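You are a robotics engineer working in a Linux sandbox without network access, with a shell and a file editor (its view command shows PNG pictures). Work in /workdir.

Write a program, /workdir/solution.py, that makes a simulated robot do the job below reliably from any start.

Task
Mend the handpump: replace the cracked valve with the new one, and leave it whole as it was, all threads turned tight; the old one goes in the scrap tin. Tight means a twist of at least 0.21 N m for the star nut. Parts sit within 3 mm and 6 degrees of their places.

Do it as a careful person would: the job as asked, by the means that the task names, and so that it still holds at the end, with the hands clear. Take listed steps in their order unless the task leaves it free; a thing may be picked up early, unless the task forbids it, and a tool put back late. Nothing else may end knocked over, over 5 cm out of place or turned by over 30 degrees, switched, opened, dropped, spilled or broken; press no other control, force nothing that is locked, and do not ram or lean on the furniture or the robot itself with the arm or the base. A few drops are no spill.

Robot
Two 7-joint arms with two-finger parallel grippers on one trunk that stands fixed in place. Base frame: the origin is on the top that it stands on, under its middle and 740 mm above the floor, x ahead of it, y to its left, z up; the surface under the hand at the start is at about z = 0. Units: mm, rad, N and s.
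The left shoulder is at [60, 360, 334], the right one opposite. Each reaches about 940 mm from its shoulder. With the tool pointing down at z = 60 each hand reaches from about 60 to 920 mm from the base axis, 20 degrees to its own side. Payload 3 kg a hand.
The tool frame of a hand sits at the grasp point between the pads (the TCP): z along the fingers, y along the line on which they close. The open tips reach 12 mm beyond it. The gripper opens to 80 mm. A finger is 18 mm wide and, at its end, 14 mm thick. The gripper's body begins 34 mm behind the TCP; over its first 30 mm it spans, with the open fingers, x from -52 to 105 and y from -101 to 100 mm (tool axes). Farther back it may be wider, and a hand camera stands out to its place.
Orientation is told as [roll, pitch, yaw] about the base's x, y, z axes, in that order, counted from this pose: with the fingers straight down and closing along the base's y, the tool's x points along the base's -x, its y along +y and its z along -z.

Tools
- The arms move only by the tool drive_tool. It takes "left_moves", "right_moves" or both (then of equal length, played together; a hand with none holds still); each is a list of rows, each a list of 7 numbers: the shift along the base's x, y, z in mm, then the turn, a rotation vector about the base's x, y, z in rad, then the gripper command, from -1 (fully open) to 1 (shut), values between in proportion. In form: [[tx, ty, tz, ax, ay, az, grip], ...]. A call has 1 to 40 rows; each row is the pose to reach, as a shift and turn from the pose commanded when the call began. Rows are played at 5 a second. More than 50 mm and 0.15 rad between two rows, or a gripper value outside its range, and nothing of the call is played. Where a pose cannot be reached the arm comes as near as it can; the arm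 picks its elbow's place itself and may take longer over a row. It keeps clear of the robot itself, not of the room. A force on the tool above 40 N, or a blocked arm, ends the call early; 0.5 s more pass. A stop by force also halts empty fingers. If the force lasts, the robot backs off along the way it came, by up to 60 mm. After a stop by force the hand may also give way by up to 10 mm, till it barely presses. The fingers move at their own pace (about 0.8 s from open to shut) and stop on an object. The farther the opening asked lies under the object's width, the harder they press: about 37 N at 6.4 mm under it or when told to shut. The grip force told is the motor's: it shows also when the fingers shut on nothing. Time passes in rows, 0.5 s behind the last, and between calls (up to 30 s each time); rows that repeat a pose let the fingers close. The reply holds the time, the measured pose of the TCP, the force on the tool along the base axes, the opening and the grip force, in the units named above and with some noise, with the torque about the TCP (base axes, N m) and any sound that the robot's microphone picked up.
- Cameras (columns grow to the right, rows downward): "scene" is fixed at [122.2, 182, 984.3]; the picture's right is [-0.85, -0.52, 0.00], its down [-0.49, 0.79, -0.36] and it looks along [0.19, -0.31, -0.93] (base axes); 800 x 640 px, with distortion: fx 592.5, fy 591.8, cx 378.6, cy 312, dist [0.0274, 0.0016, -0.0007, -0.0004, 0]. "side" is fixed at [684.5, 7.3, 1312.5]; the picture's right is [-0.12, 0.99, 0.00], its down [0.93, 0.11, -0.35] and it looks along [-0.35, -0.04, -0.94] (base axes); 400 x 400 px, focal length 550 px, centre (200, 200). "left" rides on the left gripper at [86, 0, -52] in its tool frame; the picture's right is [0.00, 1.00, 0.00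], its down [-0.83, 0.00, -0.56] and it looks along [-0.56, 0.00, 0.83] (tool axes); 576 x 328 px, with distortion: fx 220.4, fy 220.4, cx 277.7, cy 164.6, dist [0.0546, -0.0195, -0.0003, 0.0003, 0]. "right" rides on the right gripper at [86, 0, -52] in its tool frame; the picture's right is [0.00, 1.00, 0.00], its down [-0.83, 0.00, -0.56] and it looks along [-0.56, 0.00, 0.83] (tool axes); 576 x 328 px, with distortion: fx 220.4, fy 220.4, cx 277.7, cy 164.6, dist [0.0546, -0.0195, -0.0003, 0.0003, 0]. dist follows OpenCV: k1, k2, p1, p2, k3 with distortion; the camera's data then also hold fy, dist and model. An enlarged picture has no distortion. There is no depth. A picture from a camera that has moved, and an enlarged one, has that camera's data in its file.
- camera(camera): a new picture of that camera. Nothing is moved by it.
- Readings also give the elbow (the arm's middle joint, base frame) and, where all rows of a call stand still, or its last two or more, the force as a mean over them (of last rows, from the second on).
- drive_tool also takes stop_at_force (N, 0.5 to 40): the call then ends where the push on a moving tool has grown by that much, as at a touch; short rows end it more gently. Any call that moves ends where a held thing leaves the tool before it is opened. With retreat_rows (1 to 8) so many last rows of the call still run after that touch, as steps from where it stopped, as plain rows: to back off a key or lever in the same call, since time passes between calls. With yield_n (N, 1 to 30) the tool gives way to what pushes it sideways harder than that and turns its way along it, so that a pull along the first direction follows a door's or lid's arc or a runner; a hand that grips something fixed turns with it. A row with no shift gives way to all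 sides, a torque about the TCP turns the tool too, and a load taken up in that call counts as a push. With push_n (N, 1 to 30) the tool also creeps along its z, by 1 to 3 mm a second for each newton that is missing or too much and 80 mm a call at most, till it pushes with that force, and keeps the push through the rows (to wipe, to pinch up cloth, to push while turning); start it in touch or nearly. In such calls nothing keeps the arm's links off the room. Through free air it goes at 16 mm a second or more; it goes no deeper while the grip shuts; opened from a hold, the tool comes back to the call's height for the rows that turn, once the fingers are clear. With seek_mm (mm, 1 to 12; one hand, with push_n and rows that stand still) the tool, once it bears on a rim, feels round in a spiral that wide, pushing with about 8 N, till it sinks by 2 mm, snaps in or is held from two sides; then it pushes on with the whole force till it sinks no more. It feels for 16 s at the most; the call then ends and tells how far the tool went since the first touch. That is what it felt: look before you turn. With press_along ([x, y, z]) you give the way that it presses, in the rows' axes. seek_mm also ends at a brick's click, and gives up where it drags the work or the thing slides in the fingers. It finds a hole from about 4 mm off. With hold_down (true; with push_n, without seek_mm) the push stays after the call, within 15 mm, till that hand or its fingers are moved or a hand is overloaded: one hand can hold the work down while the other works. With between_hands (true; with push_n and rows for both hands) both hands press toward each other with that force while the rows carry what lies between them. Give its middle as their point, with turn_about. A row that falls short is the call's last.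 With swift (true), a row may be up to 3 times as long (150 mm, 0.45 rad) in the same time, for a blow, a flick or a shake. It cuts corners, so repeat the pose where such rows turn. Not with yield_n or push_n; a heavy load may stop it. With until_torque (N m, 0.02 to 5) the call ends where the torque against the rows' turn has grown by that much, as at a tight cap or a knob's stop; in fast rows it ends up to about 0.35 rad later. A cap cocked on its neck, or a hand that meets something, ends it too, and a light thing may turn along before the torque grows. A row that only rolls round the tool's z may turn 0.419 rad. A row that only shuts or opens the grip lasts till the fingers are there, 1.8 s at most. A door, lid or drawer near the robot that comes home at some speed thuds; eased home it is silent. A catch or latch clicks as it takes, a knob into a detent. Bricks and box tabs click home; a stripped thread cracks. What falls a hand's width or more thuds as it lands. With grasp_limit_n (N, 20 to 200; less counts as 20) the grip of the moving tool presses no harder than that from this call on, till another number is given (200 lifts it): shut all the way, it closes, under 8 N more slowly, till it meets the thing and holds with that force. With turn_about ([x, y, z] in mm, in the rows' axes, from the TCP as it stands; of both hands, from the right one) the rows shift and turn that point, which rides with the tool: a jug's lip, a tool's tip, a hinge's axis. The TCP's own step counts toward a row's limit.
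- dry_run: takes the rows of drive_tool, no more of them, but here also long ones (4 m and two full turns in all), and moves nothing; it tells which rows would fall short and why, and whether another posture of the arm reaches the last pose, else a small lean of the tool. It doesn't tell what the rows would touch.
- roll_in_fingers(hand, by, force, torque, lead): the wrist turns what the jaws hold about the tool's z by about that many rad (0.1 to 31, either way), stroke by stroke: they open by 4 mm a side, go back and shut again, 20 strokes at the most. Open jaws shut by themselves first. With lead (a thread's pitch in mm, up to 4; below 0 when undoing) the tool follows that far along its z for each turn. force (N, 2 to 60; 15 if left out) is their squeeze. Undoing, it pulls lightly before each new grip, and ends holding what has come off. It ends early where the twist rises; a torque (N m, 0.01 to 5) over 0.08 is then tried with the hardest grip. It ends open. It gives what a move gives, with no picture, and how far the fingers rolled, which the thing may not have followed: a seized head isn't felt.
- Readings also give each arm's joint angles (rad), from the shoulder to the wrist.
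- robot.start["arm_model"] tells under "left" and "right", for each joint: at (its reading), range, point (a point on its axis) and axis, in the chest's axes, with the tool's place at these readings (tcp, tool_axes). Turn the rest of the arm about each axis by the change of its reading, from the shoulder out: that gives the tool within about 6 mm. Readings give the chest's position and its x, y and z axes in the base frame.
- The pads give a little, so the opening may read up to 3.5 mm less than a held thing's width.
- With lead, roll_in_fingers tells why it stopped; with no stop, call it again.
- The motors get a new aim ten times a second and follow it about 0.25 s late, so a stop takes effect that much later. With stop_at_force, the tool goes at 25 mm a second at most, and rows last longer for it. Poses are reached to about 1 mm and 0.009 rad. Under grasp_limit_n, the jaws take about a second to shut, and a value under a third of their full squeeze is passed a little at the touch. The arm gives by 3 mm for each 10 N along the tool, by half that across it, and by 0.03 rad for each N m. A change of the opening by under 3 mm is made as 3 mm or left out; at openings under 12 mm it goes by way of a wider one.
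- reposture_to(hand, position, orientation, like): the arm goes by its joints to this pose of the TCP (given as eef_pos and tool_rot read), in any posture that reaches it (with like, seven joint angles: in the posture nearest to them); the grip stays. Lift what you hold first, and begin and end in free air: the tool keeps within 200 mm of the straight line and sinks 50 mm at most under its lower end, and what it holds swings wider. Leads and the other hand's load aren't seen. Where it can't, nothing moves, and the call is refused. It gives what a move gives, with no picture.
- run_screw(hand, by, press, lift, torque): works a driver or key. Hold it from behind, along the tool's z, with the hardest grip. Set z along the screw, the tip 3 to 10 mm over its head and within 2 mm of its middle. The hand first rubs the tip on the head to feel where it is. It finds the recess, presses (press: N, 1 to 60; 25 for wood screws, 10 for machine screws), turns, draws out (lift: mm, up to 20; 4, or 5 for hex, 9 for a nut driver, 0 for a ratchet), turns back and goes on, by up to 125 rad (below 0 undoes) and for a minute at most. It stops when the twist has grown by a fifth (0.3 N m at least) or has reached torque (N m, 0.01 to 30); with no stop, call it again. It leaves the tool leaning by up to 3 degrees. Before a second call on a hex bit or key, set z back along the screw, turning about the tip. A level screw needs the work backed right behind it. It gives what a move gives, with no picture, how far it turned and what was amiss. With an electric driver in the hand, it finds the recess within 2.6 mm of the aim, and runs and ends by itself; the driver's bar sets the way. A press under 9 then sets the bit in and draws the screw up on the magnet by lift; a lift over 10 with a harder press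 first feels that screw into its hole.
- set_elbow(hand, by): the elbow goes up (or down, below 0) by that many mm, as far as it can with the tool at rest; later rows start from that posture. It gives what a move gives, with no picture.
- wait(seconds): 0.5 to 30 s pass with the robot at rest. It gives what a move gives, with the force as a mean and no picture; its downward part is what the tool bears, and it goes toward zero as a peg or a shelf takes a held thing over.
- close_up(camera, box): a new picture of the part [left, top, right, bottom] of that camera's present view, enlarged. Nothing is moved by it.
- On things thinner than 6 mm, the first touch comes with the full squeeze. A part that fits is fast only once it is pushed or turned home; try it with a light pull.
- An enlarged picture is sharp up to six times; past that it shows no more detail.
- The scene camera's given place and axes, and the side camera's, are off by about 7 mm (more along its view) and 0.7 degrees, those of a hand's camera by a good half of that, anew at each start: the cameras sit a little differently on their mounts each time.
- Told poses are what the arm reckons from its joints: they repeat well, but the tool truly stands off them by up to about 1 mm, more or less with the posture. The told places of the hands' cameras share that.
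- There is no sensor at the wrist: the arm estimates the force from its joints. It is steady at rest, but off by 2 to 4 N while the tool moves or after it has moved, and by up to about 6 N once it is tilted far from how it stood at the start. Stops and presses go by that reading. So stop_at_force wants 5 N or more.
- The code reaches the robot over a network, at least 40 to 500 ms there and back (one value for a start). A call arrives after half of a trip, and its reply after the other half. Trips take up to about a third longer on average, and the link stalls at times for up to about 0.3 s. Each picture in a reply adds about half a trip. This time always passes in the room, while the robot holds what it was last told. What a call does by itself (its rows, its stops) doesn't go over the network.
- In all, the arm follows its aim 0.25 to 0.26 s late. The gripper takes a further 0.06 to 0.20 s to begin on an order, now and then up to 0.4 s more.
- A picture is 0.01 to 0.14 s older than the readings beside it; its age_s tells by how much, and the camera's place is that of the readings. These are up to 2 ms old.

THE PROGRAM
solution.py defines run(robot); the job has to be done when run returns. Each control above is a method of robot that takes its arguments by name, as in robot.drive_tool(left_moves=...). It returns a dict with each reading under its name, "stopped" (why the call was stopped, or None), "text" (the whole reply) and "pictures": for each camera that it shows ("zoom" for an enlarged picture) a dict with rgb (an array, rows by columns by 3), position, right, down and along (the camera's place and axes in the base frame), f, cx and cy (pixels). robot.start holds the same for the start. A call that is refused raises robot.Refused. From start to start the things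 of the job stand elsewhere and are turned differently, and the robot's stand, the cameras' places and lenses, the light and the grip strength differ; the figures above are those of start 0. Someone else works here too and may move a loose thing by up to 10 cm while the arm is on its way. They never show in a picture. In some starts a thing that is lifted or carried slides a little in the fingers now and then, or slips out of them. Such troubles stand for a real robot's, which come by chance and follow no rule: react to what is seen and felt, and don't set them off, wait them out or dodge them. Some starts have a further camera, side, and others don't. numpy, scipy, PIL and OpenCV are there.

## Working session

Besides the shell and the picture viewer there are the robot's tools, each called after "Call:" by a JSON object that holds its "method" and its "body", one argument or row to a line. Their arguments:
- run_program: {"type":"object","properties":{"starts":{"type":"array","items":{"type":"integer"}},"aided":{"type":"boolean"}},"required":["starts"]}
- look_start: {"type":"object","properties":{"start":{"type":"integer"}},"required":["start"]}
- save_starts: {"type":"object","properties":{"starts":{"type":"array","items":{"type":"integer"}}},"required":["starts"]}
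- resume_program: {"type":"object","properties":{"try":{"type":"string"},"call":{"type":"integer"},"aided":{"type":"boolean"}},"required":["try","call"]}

Start 0 reads:
time: 0.0
left_eef_pos: [578.1, 130.9, 301.4]
left_tool_rot: [0.0, 0.0, 0.0]
left_wrist_force: [0.0, 0.0, 0.0]
left_wrist_torque: [0.01, 0.0, 0.0]
left_finger_gap: 79.9
left_finger_force: 0.0
left_joint angles: [0.349, 0.086, 0.068, 2.044, -0.007, 1.012, 0.421]
left_elbow: [159.9, 317.0, 642.0]
right_eef_pos: [570.0, -291.2, 344.2]
right_tool_rot: [0.002, 0.0, -0.004]
right_wrist_force: [0.1, 0.0, 0.1]
right_wrist_torque: [-0.01, -0.01, 0.01]
right_finger_gap: 79.9
right_finger_force: 0.1
right_joint angles: [0.07, -0.106, 0.061, 2.161, 0.009, 1.087, 0.129]
right_elbow: [108.2, -351.9, 657.0]
chest position: [-0.0, 0.0, 334.0]
chest axes: [[1.0, 0.0, 0.0], [0.0, 1.0, 0.0], [0.0, 0.0, 1.0]]
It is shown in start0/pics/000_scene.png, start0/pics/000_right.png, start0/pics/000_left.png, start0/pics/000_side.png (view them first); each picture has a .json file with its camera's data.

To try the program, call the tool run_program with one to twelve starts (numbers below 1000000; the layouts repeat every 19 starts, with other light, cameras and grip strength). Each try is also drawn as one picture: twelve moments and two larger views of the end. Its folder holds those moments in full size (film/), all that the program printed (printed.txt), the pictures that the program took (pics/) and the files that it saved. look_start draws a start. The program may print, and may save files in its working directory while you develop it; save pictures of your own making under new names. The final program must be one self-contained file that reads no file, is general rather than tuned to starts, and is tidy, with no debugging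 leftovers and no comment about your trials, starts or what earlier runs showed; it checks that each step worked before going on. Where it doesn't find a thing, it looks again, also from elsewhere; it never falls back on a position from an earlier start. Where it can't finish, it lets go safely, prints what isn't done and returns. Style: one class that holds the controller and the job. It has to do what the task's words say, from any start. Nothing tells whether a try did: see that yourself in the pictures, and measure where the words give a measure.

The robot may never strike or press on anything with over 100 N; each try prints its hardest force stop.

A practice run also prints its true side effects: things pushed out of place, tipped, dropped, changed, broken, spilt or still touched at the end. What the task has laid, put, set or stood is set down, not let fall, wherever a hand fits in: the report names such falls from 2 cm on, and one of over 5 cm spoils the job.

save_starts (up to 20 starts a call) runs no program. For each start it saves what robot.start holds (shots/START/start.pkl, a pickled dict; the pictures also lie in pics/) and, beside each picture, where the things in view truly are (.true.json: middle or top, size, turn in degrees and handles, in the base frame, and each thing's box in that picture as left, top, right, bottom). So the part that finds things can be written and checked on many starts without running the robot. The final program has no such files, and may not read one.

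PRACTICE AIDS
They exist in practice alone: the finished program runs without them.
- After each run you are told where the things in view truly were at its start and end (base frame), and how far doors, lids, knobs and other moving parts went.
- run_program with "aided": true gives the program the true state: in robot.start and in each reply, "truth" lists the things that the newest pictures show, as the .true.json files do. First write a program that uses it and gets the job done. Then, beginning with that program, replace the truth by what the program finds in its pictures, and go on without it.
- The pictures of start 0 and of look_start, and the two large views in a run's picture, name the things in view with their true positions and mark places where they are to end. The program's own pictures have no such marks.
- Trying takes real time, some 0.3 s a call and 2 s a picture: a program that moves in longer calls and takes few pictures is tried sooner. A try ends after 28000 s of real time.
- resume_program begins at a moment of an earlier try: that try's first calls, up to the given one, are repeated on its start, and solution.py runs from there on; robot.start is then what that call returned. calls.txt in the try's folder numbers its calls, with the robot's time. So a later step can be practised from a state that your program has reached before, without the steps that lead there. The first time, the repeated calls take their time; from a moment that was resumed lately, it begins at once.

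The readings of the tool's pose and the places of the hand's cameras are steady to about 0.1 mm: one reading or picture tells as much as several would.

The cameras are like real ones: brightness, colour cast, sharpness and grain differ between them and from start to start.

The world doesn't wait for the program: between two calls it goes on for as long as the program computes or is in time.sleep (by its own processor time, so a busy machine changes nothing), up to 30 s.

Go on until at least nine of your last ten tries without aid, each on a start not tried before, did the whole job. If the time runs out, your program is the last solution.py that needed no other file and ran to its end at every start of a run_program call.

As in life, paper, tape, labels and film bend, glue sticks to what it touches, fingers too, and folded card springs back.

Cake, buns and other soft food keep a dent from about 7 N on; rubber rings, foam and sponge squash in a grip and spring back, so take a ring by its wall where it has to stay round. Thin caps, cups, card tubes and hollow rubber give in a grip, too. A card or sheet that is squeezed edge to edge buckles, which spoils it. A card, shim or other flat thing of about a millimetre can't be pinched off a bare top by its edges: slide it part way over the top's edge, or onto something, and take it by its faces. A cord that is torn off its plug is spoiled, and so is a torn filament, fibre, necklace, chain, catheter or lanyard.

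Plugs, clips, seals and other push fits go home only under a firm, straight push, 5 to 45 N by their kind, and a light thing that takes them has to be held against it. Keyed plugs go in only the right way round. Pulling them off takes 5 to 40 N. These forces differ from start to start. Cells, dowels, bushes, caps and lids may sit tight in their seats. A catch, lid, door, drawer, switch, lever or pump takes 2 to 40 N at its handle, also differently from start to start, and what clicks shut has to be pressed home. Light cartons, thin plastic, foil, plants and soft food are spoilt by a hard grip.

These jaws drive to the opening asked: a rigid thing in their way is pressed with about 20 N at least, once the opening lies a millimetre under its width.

```bash
cd /workdir; ls -laR . | head -50; for f in start0/pics/*.json; do echo $f; cat $f; echo; done; nproc; python3 -V
```

```text
.:
total 16
drwxr-xr-x  4 agent agent 4096 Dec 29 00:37 .
drwxr-xr-x 22 root  root  4096 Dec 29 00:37 ..
drwxr-xr-x  2 agent agent 4096 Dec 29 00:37 pics
drwxr-xr-x  3 agent agent 4096 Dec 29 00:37 start0

./pics:
total 8
drwxr-xr-x 2 agent agent 4096 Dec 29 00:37 .
drwxr-xr-x 4 agent agent 4096 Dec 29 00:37 ..

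./start0:
total 12
drwxr-xr-x 3 agent agent 4096 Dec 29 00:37 .
drwxr-xr-x 4 agent agent 4096 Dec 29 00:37 ..
drwxr-xr-x 2 agent agent 4096 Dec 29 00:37 pics

./start0/pics:
total 1468
drwxr-xr-x 2 agent agent   4096 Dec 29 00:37 .
drwxr-xr-x 3 agent agent   4096 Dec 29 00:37 ..
-rw-r--r-- 1 agent agent    272 Jan  1  1970 000_left.json
-rw-r--r-- 1 agent agent 254738 Jan  1  1970 000_left.png
-rw-r--r-- 1 agent agent    266 Jan  1  1970 000_right.json
-rw-r--r-- 1 agent agent 235603 Jan  1  1970 000_right.png
-rw-r--r-- 1 agent agent    274 Jan  1  1970 000_scene.json
-rw-r--r-- 1 agent agent 727623 Jan  1  1970 000_scene.png
-rw-r--r-- 1 agent agent    193 Jan  1  1970 000_side.json
-rw-r--r-- 1 agent agent 252561 Jan  1  1970 000_side.png
start0/pics/000_left.json
{"position": [490.5, 130.9, 352.8], "right": [-0.0002, 1.0, 0.0006], "down": [0.8267, -0.0001, 0.5627], "along": [0.5627, 0.0005, -0.8267], "f": 220.4, "cx": 277.7, "cy": 164.6, "fy": 220.4, "dist": [0.0546, -0.0195, -0.0003, 0.0003, 0], "model": "radial", "age_s": 0.092}
start0/pics/000_right.json
{"position": [484.3, -291.7, 396.7], "right": [0.0029, 1.0, 0.002], "down": [0.827, -0.0035, 0.5621], "along": [0.5621, 0.0, -0.827], "f": 220.4, "cx": 277.7, "cy": 164.6, "fy": 220.4, "dist": [0.0546, -0.0195, -0.0003, 0.0003, 0], "model": "radial", "age_s": 0.101}
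start0/pics/000_scene.json
{"position": [122.2, 182.0, 984.3], "right": [-0.8528, -0.5222, 0.0], "down": [-0.4868, 0.7949, -0.3622], "along": [0.1892, -0.3089, -0.9321], "f": 592.5, "cx": 378.6, "cy": 312.0, "fy": 591.8, "dist": [0.0274, 0.0016, -0.0007, -0.0004, 0], "model": "radial", "age_s": 0.11}
start0/pics/000_side.json
{"position": [684.5, 7.3, 1312.5], "right": [-0.1184, 0.993, 0.0], "down": [0.9288, 0.1107, -0.3537], "along": [-0.3512, -0.0419, -0.9353], "f": 549.5, "cx": 200.0, "cy": 200.0, "age_s": 0.102}
2
Python 3.13.15
```

View /workdir/start0/pics/000_scene.png

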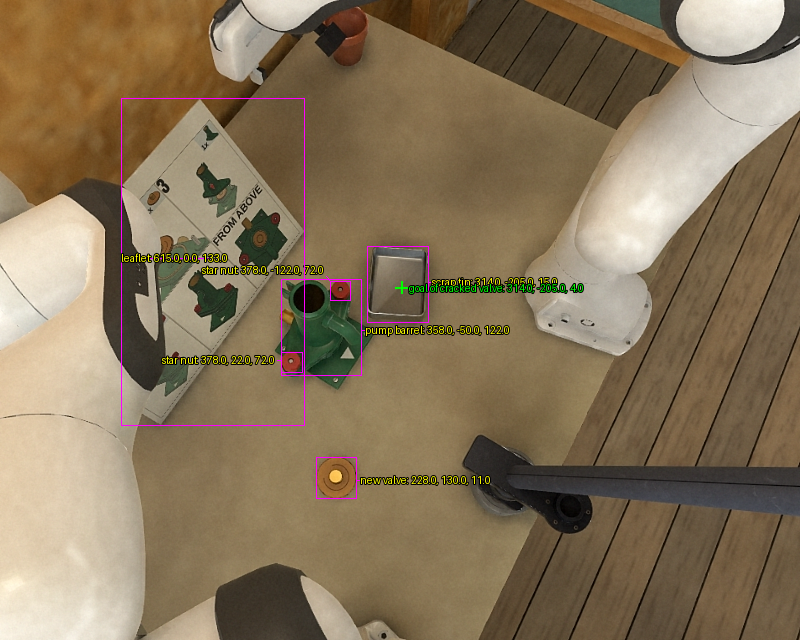

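View /workdir/start0/pics/000_right.png

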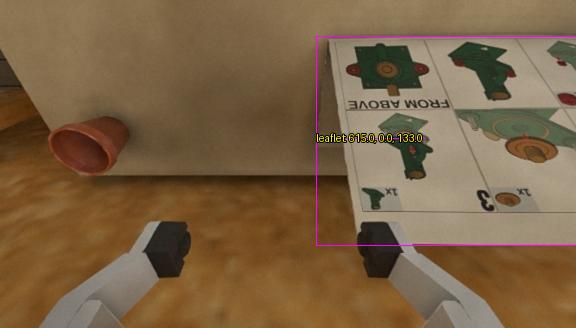

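View /workdir/start0/pics/000_left.png

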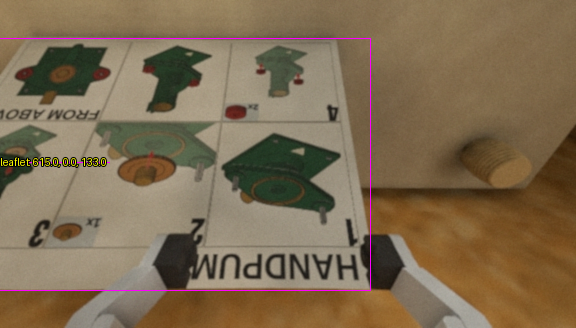

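View /workdir/start0/pics/000_side.png

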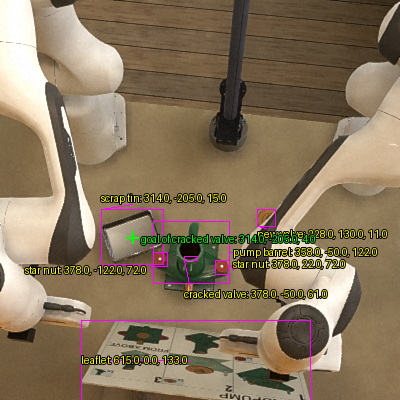

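Call:
{"method": "save_starts", "body": {
  "starts": [0,1,2,3,4,5,6,7,8,9,10,11,12,13,14,15,16,17,18]
}}

```text
shots/0: start.pkl, pics/000_scene.true.json, pics/000_right.true.json, pics/000_left.true.json, pics/000_side.true.json
shots/1: start.pkl, pics/000_scene.true.json, pics/000_right.true.json, pics/000_left.true.json, pics/000_side.true.json
shots/2: start.pkl, pics/000_scene.true.json, pics/000_right.true.json, pics/000_left.true.json, pics/000_side.true.json
shots/3: start.pkl, pics/000_scene.true.json, pics/000_right.true.json, pics/000_left.true.json, pics/000_side.true.json
shots/4: start.pkl, pics/000_scene.true.json, pics/000_right.true.json, pics/000_left.true.json, pics/000_side.true.json
shots/5: start.pkl, pics/000_scene.true.json, pics/000_right.true.json, pics/000_left.true.json, pics/000_side.true.json
shots/6: start.pkl, pics/000_scene.true.json, pics/000_right.true.json, pics/000_left.true.json, pics/000_side.true.json
shots/7: start.pkl, pics/000_scene.true.json, pics/000_right.true.json, pics/000_left.true.json, pics/000_side.true.json
shots/8: start.pkl, pics/000_scene.true.json, pics/000_right.true.json, pics/000_left.true.json, pics/000_side.true.json
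shots/9: start.pkl, pics/000_scene.true.json, pics/000_right.true.json, pics/000_left.true.json, pics/000_side.true.json
shots/10: start.pkl, pics/000_scene.true.json, pics/000_right.true.json, pics/000_left.true.json, pics/000_side.true.json
shots/11: start.pkl, pics/000_scene.true.json, pics/000_right.true.json, pics/000_left.true.json, pics/000_side.true.json
shots/12: start.pkl, pics/000_scene.true.json, pics/000_right.true.json, pics/000_left.true.json, pics/000_side.true.json
shots/13: start.pkl, pics/000_scene.true.json, pics/000_right.true.json, pics/000_left.true.json, pics/000_side.true.json
shots/14: start.pkl, pics/000_scene.true.json, pics/000_right.true.json, pics/000_left.true.json, pics/000_side.true.json
shots/15: start.pkl, pics/000_scene.true.json, pics/000_right.true.json, pics/000_left.true.json, pics/000_side.true.json
shots/16: start.pkl, pics/000_scene.true.json, pics/000_right.true.json, pics/000_left.true.json, pics/000_side.true.json
shots/17: start.pkl, pics/000_scene.true.json, pics/000_right.true.json, pics/000_left.true.json, pics/000_side.true.json
shots/18: start.pkl, pics/000_scene.true.json, pics/000_right.true.json, pics/000_left.true.json, pics/000_side.true.json
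```

```bash
cd /workdir; ls -R shots/0; cat shots/0/pics/000_scene.true.json; echo; cat shots/0/pics/000_side.true.json; echo; python3 -c "
import pickle, numpy as np
d=pickle.load(open('shots/0/start.pkl','rb'))
for k,v in d.items():
    if k=='pictures':
        for c,p in v.items(): print(c,{a:(b.shape if a=='rgb' else b) for a,b in p.items()})
    else: print(k,':',v)
"
```

```text
shots/0:
pics
start.pkl

shots/0/pics:
000_left.json
000_left.png
000_left.true.json
000_right.json
000_right.png
000_right.true.json
000_scene.json
000_scene.png
000_scene.true.json
000_side.json
000_side.png
000_side.true.json
{"time_s": 0.0, "things": [{"name": "new valve", "centre": [228.0, 130.0, 11.0], "size": [64.0, 64.0, 21.0], "yaw": -91.0, "tilt": 0, "foot_top_z": [0.0, 21.0], "box": [316, 457, 356, 498]}, {"name": "pump barrel", "centre": [358.0, -50.0, 122.0], "size": [178.0, 131.0, 135.0], "yaw": -90.0, "tilt": 0, "foot_top_z": [54.0, 189.0], "box": [281, 279, 361, 375]}, {"name": "star nut", "centre": [378.0, 22.0, 72.0], "size": [31.0, 31.0, 16.0], "yaw": -90.0, "tilt": 0, "foot_top_z": [64.0, 80.0], "box": [281, 352, 302, 372]}, {"name": "star nut", "centre": [378.0, -122.0, 72.0], "size": [31.0, 31.0, 16.0], "yaw": -90.0, "tilt": 0, "foot_top_z": [64.0, 80.0], "box": [330, 281, 350, 300]}, {"name": "cracked valve", "centre": [378.0, -50.0, 61.0], "size": [64.0, 64.0, 21.0], "yaw": -90.0, "tilt": 0, "foot_top_z": [50.0, 71.0]}, {"name": "pump scrap", "top": [314.0, -205.0, 4.0], "size": [124.0, 94.0], "yaw": 117.0}, {"name": "leaflet", "centre": [615.0, 0.0, 133.0], "size": [420.0, 193.0, 265.0], "yaw": -90.0, "tilt": 0, "foot_top_z": [0.0, 265.0], "box": [121, 98, 304, 425]}, {"name": "scrap tin", "centre": [314.0, -205.0, 15.0], "size": [130.0, 100.0, 30.0], "yaw": 117.0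, "tilt": 0, "foot_top_z": [0.0, 30.0], "box": [367, 246, 428, 322]}]}
{"time_s": 0.0, "things": [{"name": "new valve", "centre": [228.0, 130.0, 11.0], "size": [64.0, 64.0, 21.0], "yaw": -91.0, "tilt": 0, "foot_top_z": [0.0, 21.0], "box": [257, 209, 275, 226]}, {"name": "pump barrel", "centre": [358.0, -50.0, 122.0], "size": [178.0, 131.0, 135.0], "yaw": -90.0, "tilt": 0, "foot_top_z": [54.0, 189.0], "box": [153, 221, 229, 283]}, {"name": "star nut", "centre": [378.0, 22.0, 72.0], "size": [31.0, 31.0, 16.0], "yaw": -90.0, "tilt": 0, "foot_top_z": [64.0, 80.0], "box": [215, 260, 229, 274]}, {"name": "star nut", "centre": [378.0, -122.0, 72.0], "size": [31.0, 31.0, 16.0], "yaw": -90.0, "tilt": 0, "foot_top_z": [64.0, 80.0], "box": [153, 252, 167, 266]}, {"name": "cracked valve", "centre": [378.0, -50.0, 61.0], "size": [64.0, 64.0, 21.0], "yaw": -90.0, "tilt": 0, "foot_top_z": [50.0, 71.0], "box": [184, 256, 197, 260]}, {"name": "pump scrap", "top": [314.0, -205.0, 4.0], "size": [124.0, 94.0], "yaw": 117.0}, {"name": "leaflet", "centre": [615.0, 0.0, 133.0], "size": [420.0, 193.0, 265.0], "yaw": -90.0, "tilt": 0, "foot_top_z": [0.0, 265.0], "box": [81, 320, 310, 400]}, {"name": "scrap tin", "centre": [314.0, -205.0, 15.0], "size": [130.0, 100.0, 30.0], "yaw": 117.0, "tilt": 0, "foot_top_z": [0.0, 30.0], "box": [101, 209, 163, 264]}]}
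stopped : None
text : time: 0.0
left_eef_pos: [578.1, 130.9, 301.4]
left_tool_rot: [0.0, 0.0, 0.0]
left_wrist_force: [0.0, 0.0, 0.0]
left_wrist_torque: [0.01, 0.0, 0.0]
left_finger_gap: 79.9
left_finger_force: 0.0
left_joint angles: [0.349, 0.086, 0.068, 2.044, -0.007, 1.012, 0.421]
left_elbow: [159.9, 317.0, 642.0]
right_eef_pos: [570.0, -291.2, 344.2]
right_tool_rot: [0.002, 0.0, -0.004]
right_wrist_force: [0.1, 0.0, 0.1]
right_wrist_torque: [-0.01, -0.01, 0.01]
right_finger_gap: 79.9
right_finger_force: 0.1
right_joint angles: [0.07, -0.106, 0.061, 2.161, 0.009, 1.087, 0.129]
right_elbow: [108.2, -351.9, 657.0]
chest position: [-0.0, 0.0, 334.0]
chest axes: [[1.0, 0.0, 0.0], [0.0, 1.0, 0.0], [0.0, 0.0, 1.0]]
time : 0.0
left_eef_pos : [578.1, 130.9, 301.4]
left_tool_rot : [0.0, 0.0, 0.0]
left_wrist_force : [0.0, 0.0, 0.0]
left_wrist_torque : [0.01, 0.0, 0.0]
left_finger_gap : 79.9
left_finger_force : 0.0
left_joint angles : [0.349, 0.086, 0.068, 2.044, -0.007, 1.012, 0.421]
left_elbow : [159.9, 317.0, 642.0]
right_eef_pos : [570.0, -291.2, 344.2]
right_tool_rot : [0.002, 0.0, -0.004]
right_wrist_force : [0.1, 0.0, 0.1]
right_wrist_torque : [-0.01, -0.01, 0.01]
right_finger_gap : 79.9
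right_finger_force : 0.1
right_joint angles : [0.07, -0.106, 0.061, 2.161, 0.009, 1.087, 0.129]
right_elbow : [108.2, -351.9, 657.0]
chest position : [-0.0, 0.0, 334.0]
chest axes : [[1.0, 0.0, 0.0], [0.0, 1.0, 0.0], [0.0, 0.0, 1.0]]
scene {'position': array([122.2, 182. , 984.3]), 'right': array([-0.8528, -0.5222,  0.    ]), 'down': array([-0.4868,  0.7949, -0.3622]), 'along': array([ 0.1892, -0.3089, -0.9321]), 'f': 592.5, 'cx': 378.6, 'cy': 312.0, 'fy': 591.8, 'dist': array([ 0.0274,  0.0016, -0.0007, -0.0004,  0.    ]), 'model': 'radial', 'age_s': 0.11, 'rgb': (640, 800, 3)}
right {'position': array([ 484.3, -291.7,  396.7]), 'right': array([0.0029, 1.    , 0.002 ]), 'down': array([ 0.827 , -0.0035,  0.5621]), 'along': array([ 0.5621,  0.    , -0.827 ]), 'f': 220.4, 'cx': 277.7, 'cy': 164.6, 'fy': 220.4, 'dist': array([ 0.0546, -0.0195, -0.0003,  0.0003,  0.    ]), 'model': 'radial', 'age_s': 0.101, 'rgb': (328, 576, 3)}
left {'position': array([490.5, 130.9, 352.8]), 'right': array([-2.e-04,  1.e+00,  6.e-04]), 'down': array([ 8.267e-01, -1.000e-04,  5.627e-01]), 'along': array([ 5.627e-01,  5.000e-04, -8.267e-01]), 'f': 220.4, 'cx': 277.7, 'cy': 164.6, 'fy': 220.4, 'dist': array([ 0.0546, -0.0195, -0.0003,  0.0003,  0.    ]), 'model': 'radial', 'age_s': 0.092, 'rgb': (328, 576, 3)}
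side {'position': array([ 684.5,    7.3, 1312.5]), 'right': array([-0.1184,  0.993 ,  0.    ]), 'down': array([ 0.9288,  0.1107, -0.3537]), 'along': array([-0.3512, -0.0419, -0.9353]), 'f': 549.5, 'cx': 200.0, 'cy': 200.0, 'age_s': 0.102, 'rgb': (400, 400, 3)}
arm_model : {'left': {'at': [0.34907, 0.08552, 0.06894, 2.04378, -0.00663, 1.01264, 0.42115], 'range': [[-2.86234, 2.86234], [-1.72788, 1.72788], [-2.86234, 2.86234], [0.10472, 3.03687], [-2.86234, 2.86234], [-0.57596, 3.12414], [-3.64774, 2.07694]], 'point': [[60.0, 360.0, 0.0], [60.0, 360.0, 0.0], [85.4, 350.8, 314.9], [160.5, 317.4, 307.9], [497.8, 166.8, 174.4], [497.8, 166.8, 174.4], [578.1, 130.8, 67.4]], 'axis': [[0.0, 0.0, -1.0], [0.342, 0.9397, 0.0], [-0.0803, 0.0292, -0.9963], [0.4057, 0.914, -0.0059], [-0.774, 0.3469, 0.5297], [0.4089, 0.9126, -0.0002], [0.0002, 0.0001, 1.0]], 'slides': [False, False, False, False, False, False, False], 'tcp': [578.1, 130.8, -32.6], 'tool_axes': [[-1.0, 0.0001, 0.0002], [0.0001, 1.0, -0.0001], [-0.0002, -0.0001, -1.0]]}, 'right': {'at': [0.07051, -0.10699, 0.06091, 2.16142, 0.00908, 1.08751, 0.12985], 'range': [[-2.86234, 2.86234], [-1.72788, 1.72788], [-2.86234, 2.86234], [0.10472, 3.03687], [-2.86234, 2.86234], [-0.57596, 3.12414], [-3.64774, 2.07694]], 'point': [[60.0, -360.0, 0.0], [60.0, -360.0, 0.0], [26.4, -362.4, 314.2], [107.7, -351.6, 323.0], [482.8, -302.8, 217.4], [482.8, -302.8, 217.4], [570.0, -291.6, 110.3]], 'axis': [[0.0, 0.0, 1.0], [-0.0704, 0.9975, 0.0], [-0.1065, -0.0075, 0.9943], [-0.1307, 0.9914, -0.0065], [0.878, 0.1127, -0.4652], [-0.1265, 0.992, 0.0016], [-0.0008, 0.0015, -1.0]], 'slides': [False, False, False, False, False, False, False], 'tcp': [569.9, -291.4, 10.3], 'tool_axes': [[-1.0, 0.0031, 0.0008], [0.0031, 1.0, 0.0015], [-0.0008, 0.0015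, -1.0]]}}
```

```bash
cd /workdir; cat > summ.py <<'E'
import json,pickle,glob,sys,os
for s in sorted(int(x) for x in os.listdir('shots')):
    d=pickle.load(open(f'shots/{s}/start.pkl','rb'))
    t=json.load(open(f'shots/{s}/pics/000_scene.true.json'))
    print('==',s,list(d['pictures']),'L',d['left_eef_pos'],'R',d['right_eef_pos'],'chest',d['chest position'],'scene',d['pictures']['scene']['position'], d['pictures']['scene']['rgb'].shape, d['pictures']['left']['rgb'].shape)
    for x in t['things']:
        print('   ',x['name'],x.get('centre',x.get('top')),x['size'],x['yaw'],x.get('foot_top_z'), 'box' in x)
E
python3 summ.py
```

```text
== 0 ['scene', 'right', 'left', 'side'] L [578.1, 130.9, 301.4] R [570.0, -291.2, 344.2] chest [-0.0, 0.0, 334.0] scene [122.2 182.  984.3] (640, 800, 3) (328, 576, 3)
    new valve [228.0, 130.0, 11.0] [64.0, 64.0, 21.0] -91.0 [0.0, 21.0] True
    pump barrel [358.0, -50.0, 122.0] [178.0, 131.0, 135.0] -90.0 [54.0, 189.0] True
    star nut [378.0, 22.0, 72.0] [31.0, 31.0, 16.0] -90.0 [64.0, 80.0] True
    star nut [378.0, -122.0, 72.0] [31.0, 31.0, 16.0] -90.0 [64.0, 80.0] True
    cracked valve [378.0, -50.0, 61.0] [64.0, 64.0, 21.0] -90.0 [50.0, 71.0] False
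    pump scrap [314.0, -205.0, 4.0] [124.0, 94.0] 117.0 None False
    leaflet [615.0, 0.0, 133.0] [420.0, 193.0, 265.0] -90.0 [0.0, 265.0] True
    scrap tin [314.0, -205.0, 15.0] [130.0, 100.0, 30.0] 117.0 [0.0, 30.0] True
== 1 ['scene', 'right', 'left', 'side'] L [590.5, 348.5, 269.9] R [557.3, -90.8, 295.6] chest [0.1, -0.0, 334.0] scene [-96.    0.9 883.5] (640, 800, 3) (328, 576, 3)
    new valve [275.0, 189.0, 11.0] [64.0, 64.0, 21.0] 95.0 [0.0, 21.0] True
    pump barrel [258.0, 50.0, 122.0] [178.0, 131.0, 135.0] -90.0 [54.0, 189.0] True
    star nut [278.0, 122.0, 72.0] [31.0, 31.0, 16.0] -90.0 [64.0, 80.0] True
    star nut [278.0, -22.0, 72.0] [31.0, 31.0, 16.0] -90.0 [64.0, 80.0] True
    cracked valve [278.0, 50.0, 61.0] [64.0, 64.0, 21.0] -90.0 [50.0, 71.0] False
    pump scrap [251.0, -158.0, 4.0] [124.0, 94.0] -3.0 None False
    leaflet [542.0, -10.0, 133.0] [420.0, 193.0, 265.0] -85.0 [0.0, 265.0] True
    twine spool [598.0, 590.0, 36.0] [60.0, 60.0, 72.0] -90.0 [0.0, 72.0] True
    scrap tin [251.0, -158.0, 15.0] [130.0, 100.0, 30.0] -3.0 [0.0, 30.0] True
== 2 ['scene', 'right', 'left', 'side'] L [440.9, 337.5, 376.0] R [525.5, -145.1, 298.5] chest [-0.1, -0.1, 334.0] scene [-298.7 -397.2  781.5] (640, 800, 3) (328, 576, 3)
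    new valve [43.0, 207.0, 11.0] [64.0, 64.0, 21.0] -123.0 [0.0, 21.0] True
    pump barrel [259.0, 50.0, 122.0] [178.0, 131.0, 135.0] -90.0 [54.0, 189.0] True
    star nut [278.0, 122.0, 72.0] [31.0, 31.0, 16.0] -90.0 [64.0, 80.0] True
    star nut [278.0, -22.0, 72.0] [31.0, 31.0, 16.0] -90.0 [64.0, 80.0] True
    pump scrap [250.0, -150.0, 4.0] [124.0, 94.0] 158.0 None False
    leaflet [527.0, 95.0, 133.0] [420.0, 193.0, 265.0] -100.0 [0.0, 265.0] True
    scrap tin [250.0, -150.0, 15.0] [130.0, 100.0, 30.0] 158.0 [0.0, 30.0] True
    clay pot [578.0, -510.0, 43.0] [90.0, 88.0, 85.0] -90.0 [0.0, 85.0] False
== 3 ['scene', 'right', 'left', 'side'] L [495.4, 385.7, 338.5] R [609.1, -96.6, 351.9] chest [0.0, -0.1, 333.7] scene [ 22.8 636.1 807.5] (640, 800, 3) (328, 576, 3)
    new valve [209.0, 155.0, 11.0] [64.0, 64.0, 21.0] 101.0 [0.0, 21.0] True
    pump barrel [358.0, 100.0, 122.0] [178.0, 131.0, 135.0] -90.0 [54.0, 189.0] True
    star nut [378.0, 172.0, 72.0] [31.0, 31.0, 16.0] -90.0 [64.0, 80.0] True
    star nut [378.0, 28.0, 72.0] [31.0, 31.0, 16.0] -90.0 [64.0, 80.0] True
    cracked valve [378.0, 100.0, 61.0] [64.0, 64.0, 21.0] -90.0 [50.0, 71.0] False
    pump scrap [373.0, -108.0, 4.0] [124.0, 94.0] 34.0 None False
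    leaflet [655.0, -31.0, 133.0] [420.0, 193.0, 265.0] -95.0 [0.0, 265.0] True
    scrap tin [373.0, -108.0, 15.0] [130.0, 100.0, 30.0] 34.0 [0.0, 30.0] True
    twine spool [698.0, 640.0, 36.0] [60.0, 60.0, 72.0] -90.0 [0.0, 72.0] False
== 4 ['scene', 'right', 'left', 'side'] L [472.0, 347.4, 281.1] R [687.3, -122.2, 352.6] chest [-0.0, -0.0, 334.0] scene [ -57.3 -349.9  926.4] (640, 800, 3) (328, 576, 3)
    new valve [152.0, 251.0, 11.0] [64.0, 64.0, 21.0] 152.0 [0.0, 21.0] True
    pump barrel [358.0, 50.0, 122.0] [178.0, 131.0, 135.0] -90.0 [54.0, 189.0] True
    star nut [378.0, 122.0, 72.0] [31.0, 31.0, 16.0] -90.0 [64.0, 80.0] True
    star nut [378.0, -22.0, 72.0] [31.0, 31.0, 16.0] -90.0 [64.0, 80.0] True
    pump scrap [348.0, -165.0, 4.0] [124.0, 94.0] -68.0 None False
    leaflet [617.0, 188.0, 133.0] [420.0, 193.0, 265.0] -101.0 [0.0, 265.0] True
    twine spool [698.0, 590.0, 36.0] [60.0, 60.0, 72.0] -90.0 [0.0, 72.0] True
== 5 ['scene', 'right', 'left', 'side'] L [608.4, 234.8, 371.4] R [653.7, -225.3, 306.2] chest [-0.0, -0.1, 334.1] scene [ 44.1 -15.7 983. ] (640, 800, 3) (328, 576, 3)
    new valve [284.0, 216.0, 11.0] [64.0, 64.0, 21.0] -25.0 [0.0, 21.0] True
    pump barrel [308.0, 0.0, 122.0] [178.0, 131.0, 135.0] -90.0 [54.0, 189.0] True
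    star nut [328.0, 72.0, 72.0] [31.0, 31.0, 16.0] -90.0 [64.0, 80.0] True
    star nut [328.0, -72.0, 72.0] [31.0, 31.0, 16.0] -90.0 [64.0, 80.0] True
    pump scrap [379.0, -169.0, 4.0] [124.0, 94.0] -66.0 None False
    leaflet [578.0, -112.0, 133.0] [420.0, 193.0, 265.0] -93.0 [0.0, 265.0] True
    scrap tin [379.0, -169.0, 15.0] [130.0, 100.0, 30.0] -66.0 [0.0, 30.0] True
    clay pot [628.0, -560.0, 43.0] [90.0, 88.0, 85.0] -90.0 [0.0, 85.0] True
== 6 ['scene', 'right', 'left', 'side'] L [587.0, 200.8, 325.7] R [525.3, -185.8, 303.6] chest [0.1, 0.0, 334.0] scene [-92.9   6.6 886.3] (640, 800, 3) (328, 576, 3)
    new valve [195.0, 169.0, 11.0] [64.0, 64.0, 21.0] 12.0 [0.0, 21.0] True
    pump barrel [258.0, 0.0, 122.0] [178.0, 131.0, 135.0] -90.0 [54.0, 189.0] True
    star nut [278.0, 72.0, 72.0] [31.0, 31.0, 16.0] -90.0 [64.0, 80.0] True
    star nut [278.0, -72.0, 72.0] [31.0, 31.0, 16.0] -90.0 [64.0, 80.0] True
    cracked valve [278.0, 0.0, 61.0] [64.0, 64.0, 21.0] -90.0 [50.0, 71.0] False
    pump scrap [268.0, -186.0, 4.0] [124.0, 94.0] 174.0 None False
    leaflet [490.0, -115.0, 133.0] [420.0, 193.0, 265.0] -80.0 [0.0, 265.0] True
    scrap tin [268.0, -186.0, 15.0] [130.0, 100.0, 30.0] 174.0 [0.0, 30.0] True
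    twine spool [598.0, 540.0, 36.0] [60.0, 60.0, 72.0] -90.0 [0.0, 72.0] True
== 7 ['scene', 'right', 'left', 'side'] L [551.4, 166.6, 279.1] R [530.2, -240.3, 308.7] chest [-0.0, 0.0, 333.9] scene [ -261.6 -1183.3  1044.9] (640, 800, 3) (328, 576, 3)
    new valve [387.0, 225.0, 11.0] [64.0, 64.0, 21.0] 63.0 [0.0, 21.0] True
    pump barrel [358.0, -50.0, 122.0] [178.0, 131.0, 135.0] -90.0 [54.0, 189.0] True
    star nut [378.0, 22.0, 72.0] [31.0, 31.0, 16.0] -90.0 [64.0, 80.0] True
    star nut [378.0, -122.0, 72.0] [31.0, 31.0, 16.0] -90.0 [64.0, 80.0] True
    pump scrap [276.0, -214.0, 4.0] [124.0, 94.0] 167.0 None False
    leaflet [603.0, -82.0, 133.0] [420.0, 193.0, 265.0] -85.0 [0.0, 265.0] True
    scrap tin [276.0, -214.0, 15.0] [130.0, 100.0, 30.0] 167.0 [0.0, 30.0] True
    twine spool [698.0, 490.0, 36.0] [60.0, 60.0, 72.0] -90.0 [0.0, 72.0] True
== 8 ['scene', 'right', 'left', 'side'] L [525.9, 391.1, 278.0] R [622.5, -12.8, 368.6] chest [-0.1, 0.1, 334.0] scene [ -32.5 -302.5  814.1] (640, 800, 3) (328, 576, 3)
    new valve [247.0, 265.0, 11.0] [64.0, 64.0, 21.0] 166.0 [0.0, 21.0] True
    pump barrel [309.0, 100.0, 122.0] [178.0, 131.0, 135.0] -90.0 [54.0, 189.0] True
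    star nut [328.0, 172.0, 72.0] [31.0, 31.0, 16.0] -90.0 [64.0, 80.0] True
    star nut [328.0, 28.0, 72.0] [31.0, 31.0, 16.0] -90.0 [64.0, 80.0] True
    cracked valve [328.0, 100.0, 61.0] [64.0, 64.0, 21.0] -90.0 [50.0, 71.0] False
    pump scrap [302.0, -85.0, 4.0] [124.0, 94.0] -75.0 None False
    leaflet [576.0, 148.0, 133.0] [420.0, 193.0, 265.0] -95.0 [0.0, 265.0] True
    twine spool [648.0, 640.0, 36.0] [60.0, 60.0, 72.0] -90.0 [0.0, 72.0] True
== 9 ['scene', 'right', 'left', 'side'] L [482.7, 237.2, 375.1] R [624.9, -235.3, 341.9] chest [-0.0, 0.0, 334.0] scene [-14.9 928.1 863.4] (640, 800, 3) (328, 576, 3)
    new valve [336.0, 233.0, 11.0] [64.0, 64.0, 21.0] 161.0 [0.0, 21.0] True
    pump barrel [358.0, 0.0, 122.0] [178.0, 131.0, 135.0] -90.0 [54.0, 189.0] True
    star nut [378.0, 72.0, 72.0] [31.0, 31.0, 16.0] -90.0 [64.0, 80.0] True
    star nut [378.0, -72.0, 72.0] [31.0, 31.0, 16.0] -90.0 [64.0, 80.0] True
    pump scrap [316.0, -182.0, 4.0] [124.0, 94.0] -99.0 None False
    leaflet [587.0, 10.0, 133.0] [420.0, 193.0, 265.0] -96.0 [0.0, 265.0] True
    clay pot [678.0, -560.0, 43.0] [90.0, 88.0, 85.0] -90.0 [0.0, 85.0] True
== 10 ['scene', 'right', 'left', 'side'] L [575.9, 350.3, 311.4] R [617.2, -235.8, 301.0] chest [0.2, -0.0, 333.8] scene [-89.5   1.7 889.3] (640, 800, 3) (328, 576, 3)
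    new valve [233.0, 226.0, 11.0] [64.0, 64.0, 21.0] -139.0 [0.0, 21.0] True
    pump barrel [258.0, 50.0, 122.0] [178.0, 131.0, 135.0] -90.0 [54.0, 189.0] True
    star nut [278.0, 122.0, 72.0] [31.0, 31.0, 16.0] -90.0 [64.0, 80.0] True
    star nut [278.0, -22.0, 72.0] [31.0, 31.0, 16.0] -90.0 [64.0, 80.0] True
    cracked valve [278.0, 50.0, 61.0] [64.0, 64.0, 21.0] -90.0 [50.0, 71.0] False
    pump scrap [281.0, -228.0, 4.0] [124.0, 94.0] -127.0 None False
    leaflet [486.0, 110.0, 133.0] [420.0, 193.0, 265.0] -92.0 [0.0, 265.0] True
    twine spool [598.0, 590.0, 36.0] [60.0, 60.0, 72.0] -90.0 [0.0, 72.0] True
    clay pot [578.0, -510.0, 43.0] [90.0, 88.0, 85.0] -90.0 [0.0, 85.0] True
    scrap tin [281.0, -228.0, 15.0] [130.0, 100.0, 30.0] -127.0 [0.0, 30.0] True
== 11 ['scene', 'right', 'left', 'side'] L [460.5, 256.0, 292.7] R [542.4, -216.2, 284.9] chest [0.0, 0.1, 333.9] scene [-150.5 -332.3  761.5] (640, 800, 3) (328, 576, 3)
    new valve [287.0, 167.0, 11.0] [64.0, 64.0, 21.0] -10.0 [0.0, 21.0] True
    pump barrel [359.0, 50.0, 122.0] [178.0, 131.0, 135.0] -90.0 [54.0, 189.0] True
    star nut [378.0, 122.0, 72.0] [31.0, 31.0, 16.0] -90.0 [64.0, 80.0] True
    star nut [378.0, -22.0, 72.0] [31.0, 31.0, 16.0] -90.0 [64.0, 80.0] True
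    cracked valve [378.0, 50.0, 61.0] [64.0, 64.0, 21.0] -90.0 [50.0, 71.0] False
    pump scrap [291.0, -135.0, 4.0] [124.0, 94.0] -77.0 None False
    leaflet [600.0, -6.0, 133.0] [420.0, 193.0, 265.0] -95.0 [0.0, 265.0] True
    scrap tin [291.0, -135.0, 15.0] [130.0, 100.0, 30.0] -77.0 [0.0, 30.0] True
    clay pot [678.0, -510.0, 43.0] [90.0, 88.0, 85.0] -90.0 [0.0, 85.0] False
== 12 ['scene', 'right', 'left', 'side'] L [502.7, 253.8, 316.1] R [538.5, -277.6, 272.9] chest [-0.0, 0.0, 334.0] scene [-175.8  315.9  811.7] (640, 800, 3) (328, 576, 3)
    new valve [382.0, -82.0, 11.0] [64.0, 64.0, 21.0] -156.0 [0.0, 21.0] True
    pump barrel [358.0, 50.0, 122.0] [178.0, 131.0, 135.0] -90.0 [54.0, 189.0] True
    star nut [378.0, 122.0, 72.0] [31.0, 31.0, 16.0] -90.0 [64.0, 80.0] True
    star nut [378.0, -22.0, 72.0] [31.0, 31.0, 16.0] -90.0 [64.0, 80.0] True
    cracked valve [378.0, 50.0, 61.0] [64.0, 64.0, 21.0] -90.0 [50.0, 71.0] False
    pump scrap [244.0, -156.0, 4.0] [124.0, 94.0] -89.0 None False
    leaflet [591.0, -35.0, 133.0] [420.0, 193.0, 265.0] -77.0 [0.0, 265.0] True
    clay pot [678.0, -510.0, 43.0] [90.0, 88.0, 85.0] -90.0 [0.0, 85.0] True
    scrap tin [244.0, -156.0, 15.0] [130.0, 100.0, 30.0] -89.0 [0.0, 30.0] True
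== 13 ['scene', 'right', 'left', 'side'] L [508.3, 251.9, 275.4] R [538.8, -131.9, 351.4] chest [0.2, 0.0, 334.0] scene [ 107.4  116.9 1002.9] (640, 800, 3) (328, 576, 3)
    new valve [357.0, 215.0, 11.0] [64.0, 64.0, 21.0] 57.0 [0.0, 21.0] True
    pump barrel [359.0, 50.0, 122.0] [178.0, 131.0, 135.0] -90.0 [54.0, 189.0] True
    star nut [378.0, 122.0, 72.0] [31.0, 31.0, 16.0] -90.0 [64.0, 80.0] True
    star nut [378.0, -22.0, 72.0] [31.0, 31.0, 16.0] -90.0 [64.0, 80.0] True
    cracked valve [378.0, 50.0, 61.0] [64.0, 64.0, 21.0] -90.0 [50.0, 71.0] False
    pump scrap [203.0, -228.0, 4.0] [124.0, 94.0] -128.0 None False
    leaflet [599.0, -60.0, 133.0] [420.0, 193.0, 265.0] -93.0 [0.0, 265.0] True
== 14 ['scene', 'right', 'left', 'side'] L [601.7, 268.5, 368.9] R [612.4, -256.1, 338.2] chest [0.1, 0.1, 333.9] scene [-218.6  389.3  812.8] (640, 800, 3) (328, 576, 3)
    new valve [335.0, -74.0, 11.0] [64.0, 64.0, 21.0] -180.0 [0.0, 21.0] True
    pump barrel [308.0, 50.0, 122.0] [178.0, 131.0, 135.0] -90.0 [54.0, 189.0] True
    star nut [328.0, 122.0, 72.0] [31.0, 31.0, 16.0] -90.0 [64.0, 80.0] True
    star nut [328.0, -22.0, 72.0] [31.0, 31.0, 16.0] -90.0 [64.0, 80.0] True
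    pump scrap [214.0, -232.0, 4.0] [124.0, 94.0] -51.0 None False
    leaflet [524.0, 173.0, 133.0] [420.0, 193.0, 265.0] -83.0 [0.0, 265.0] True
    clay pot [628.0, -510.0, 43.0] [90.0, 88.0, 85.0] -90.0 [0.0, 85.0] True
== 15 ['scene', 'right', 'left', 'side'] L [519.5, 313.0, 310.8] R [533.5, -128.5, 308.5] chest [-0.1, 0.2, 334.0] scene [132.2  29.7 997.8] (640, 800, 3) (328, 576, 3)
    new valve [405.0, 198.0, 11.0] [64.0, 64.0, 21.0] 162.0 [0.0, 21.0] True
    pump barrel [359.0, 50.0, 122.0] [178.0, 131.0, 135.0] -90.0 [54.0, 189.0] True
    star nut [378.0, 122.0, 72.0] [31.0, 31.0, 16.0] -90.0 [64.0, 80.0] True
    star nut [378.0, -22.0, 72.0] [31.0, 31.0, 16.0] -90.0 [64.0, 80.0] True
    cracked valve [378.0, 50.0, 61.0] [64.0, 64.0, 21.0] -90.0 [50.0, 71.0] True
    pump scrap [433.0, -264.0, 4.0] [124.0, 94.0] -127.0 None False
    leaflet [654.0, 19.0, 133.0] [420.0, 193.0, 265.0] -84.0 [0.0, 265.0] True
    scrap tin [433.0, -264.0, 15.0] [130.0, 100.0, 30.0] -127.0 [0.0, 30.0] True
    twine spool [698.0, 590.0, 36.0] [60.0, 60.0, 72.0] -90.0 [0.0, 72.0] False
== 16 ['scene', 'right', 'left', 'side'] L [635.8, 278.3, 329.2] R [497.2, -257.1, 276.4] chest [-0.0, -0.1, 334.1] scene [  83.3 -184.2  981.4] (640, 800, 3) (328, 576, 3)
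    new valve [359.0, 177.0, 11.0] [64.0, 64.0, 21.0] 53.0 [0.0, 21.0] True
    pump barrel [308.0, 0.0, 122.0] [178.0, 131.0, 135.0] -90.0 [54.0, 189.0] True
    star nut [328.0, 72.0, 72.0] [31.0, 31.0, 16.0] -90.0 [64.0, 80.0] True
    star nut [328.0, -72.0, 72.0] [31.0, 31.0, 16.0] -90.0 [64.0, 80.0] True
    pump scrap [341.0, -154.0, 4.0] [124.0, 94.0] -6.0 None False
    leaflet [551.0, 101.0, 133.0] [420.0, 193.0, 265.0] -84.0 [0.0, 265.0] True
    scrap tin [341.0, -154.0, 15.0] [130.0, 100.0, 30.0] -6.0 [0.0, 30.0] True
    twine spool [648.0, 540.0, 36.0] [60.0, 60.0, 72.0] -90.0 [0.0, 72.0] True
    clay pot [628.0, -560.0, 43.0] [90.0, 88.0, 85.0] -90.0 [0.0, 85.0] False
== 17 ['scene', 'right', 'left', 'side'] L [431.5, 338.2, 360.8] R [558.2, -46.4, 312.2] chest [0.0, -0.0, 333.9] scene [-197.3 -293.   706. ] (640, 800, 3) (328, 576, 3)
    new valve [423.0, 207.0, 11.0] [64.0, 64.0, 21.0] 43.0 [0.0, 21.0] True
    pump barrel [308.0, 100.0, 122.0] [178.0, 131.0, 135.0] -90.0 [54.0, 189.0] True
    star nut [328.0, 172.0, 72.0] [31.0, 31.0, 16.0] -90.0 [64.0, 80.0] True
    star nut [328.0, 28.0, 72.0] [31.0, 31.0, 16.0] -90.0 [64.0, 80.0] True
    cracked valve [328.0, 100.0, 61.0] [64.0, 64.0, 21.0] -90.0 [50.0, 71.0] False
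    pump scrap [246.0, -62.0, 4.0] [124.0, 94.0] -89.0 None False
    leaflet [601.0, 177.0, 133.0] [420.0, 193.0, 265.0] -95.0 [0.0, 265.0] True
    scrap tin [246.0, -62.0, 15.0] [130.0, 100.0, 30.0] -89.0 [0.0, 30.0] True
== 18 ['scene', 'right', 'left', 'side'] L [474.1, 266.7, 358.0] R [573.3, -149.0, 279.9] chest [0.0, 0.0, 334.1] scene [194.5  14.5 981.3] (640, 800, 3) (328, 576, 3)
    new valve [268.0, 179.0, 11.0] [64.0, 64.0, 21.0] -4.0 [0.0, 21.0] True
    pump barrel [258.0, 50.0, 122.0] [178.0, 131.0, 135.0] -90.0 [54.0, 189.0] True
    star nut [278.0, 122.0, 72.0] [31.0, 31.0, 16.0] -90.0 [64.0, 80.0] True
    star nut [278.0, -22.0, 72.0] [31.0, 31.0, 16.0] -90.0 [64.0, 80.0] True
    cracked valve [278.0, 50.0, 61.0] [64.0, 64.0, 21.0] -90.0 [50.0, 71.0] True
    pump scrap [340.0, -163.0, 4.0] [124.0, 94.0] -128.0 None False
    leaflet [557.0, 35.0, 133.0] [420.0, 193.0, 265.0] -86.0 [0.0, 265.0] True
    scrap tin [340.0, -163.0, 15.0] [130.0, 100.0, 30.0] -128.0 [0.0, 30.0] True
    clay pot [578.0, -510.0, 43.0] [90.0, 88.0, 85.0] -90.0 [0.0, 85.0] False
```

```bash
cd /workdir; python3 -c "
from PIL import Image
import pickle
for g in range(0,19,6):
    W=Image.new('RGB',(1800,960))
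    for i,s in enumerate(range(g,min(g+6,19))):
        d=pickle.load(open(f'shots/{s}/start.pkl','rb'))
        W.paste(Image.fromarray(d['pictures']['scene']['rgb']).resize((600,480)),((i%3)*600,(i//3)*480))
    W.save(f'pics/m{g}.png')
"
```

```text
(no output)
```

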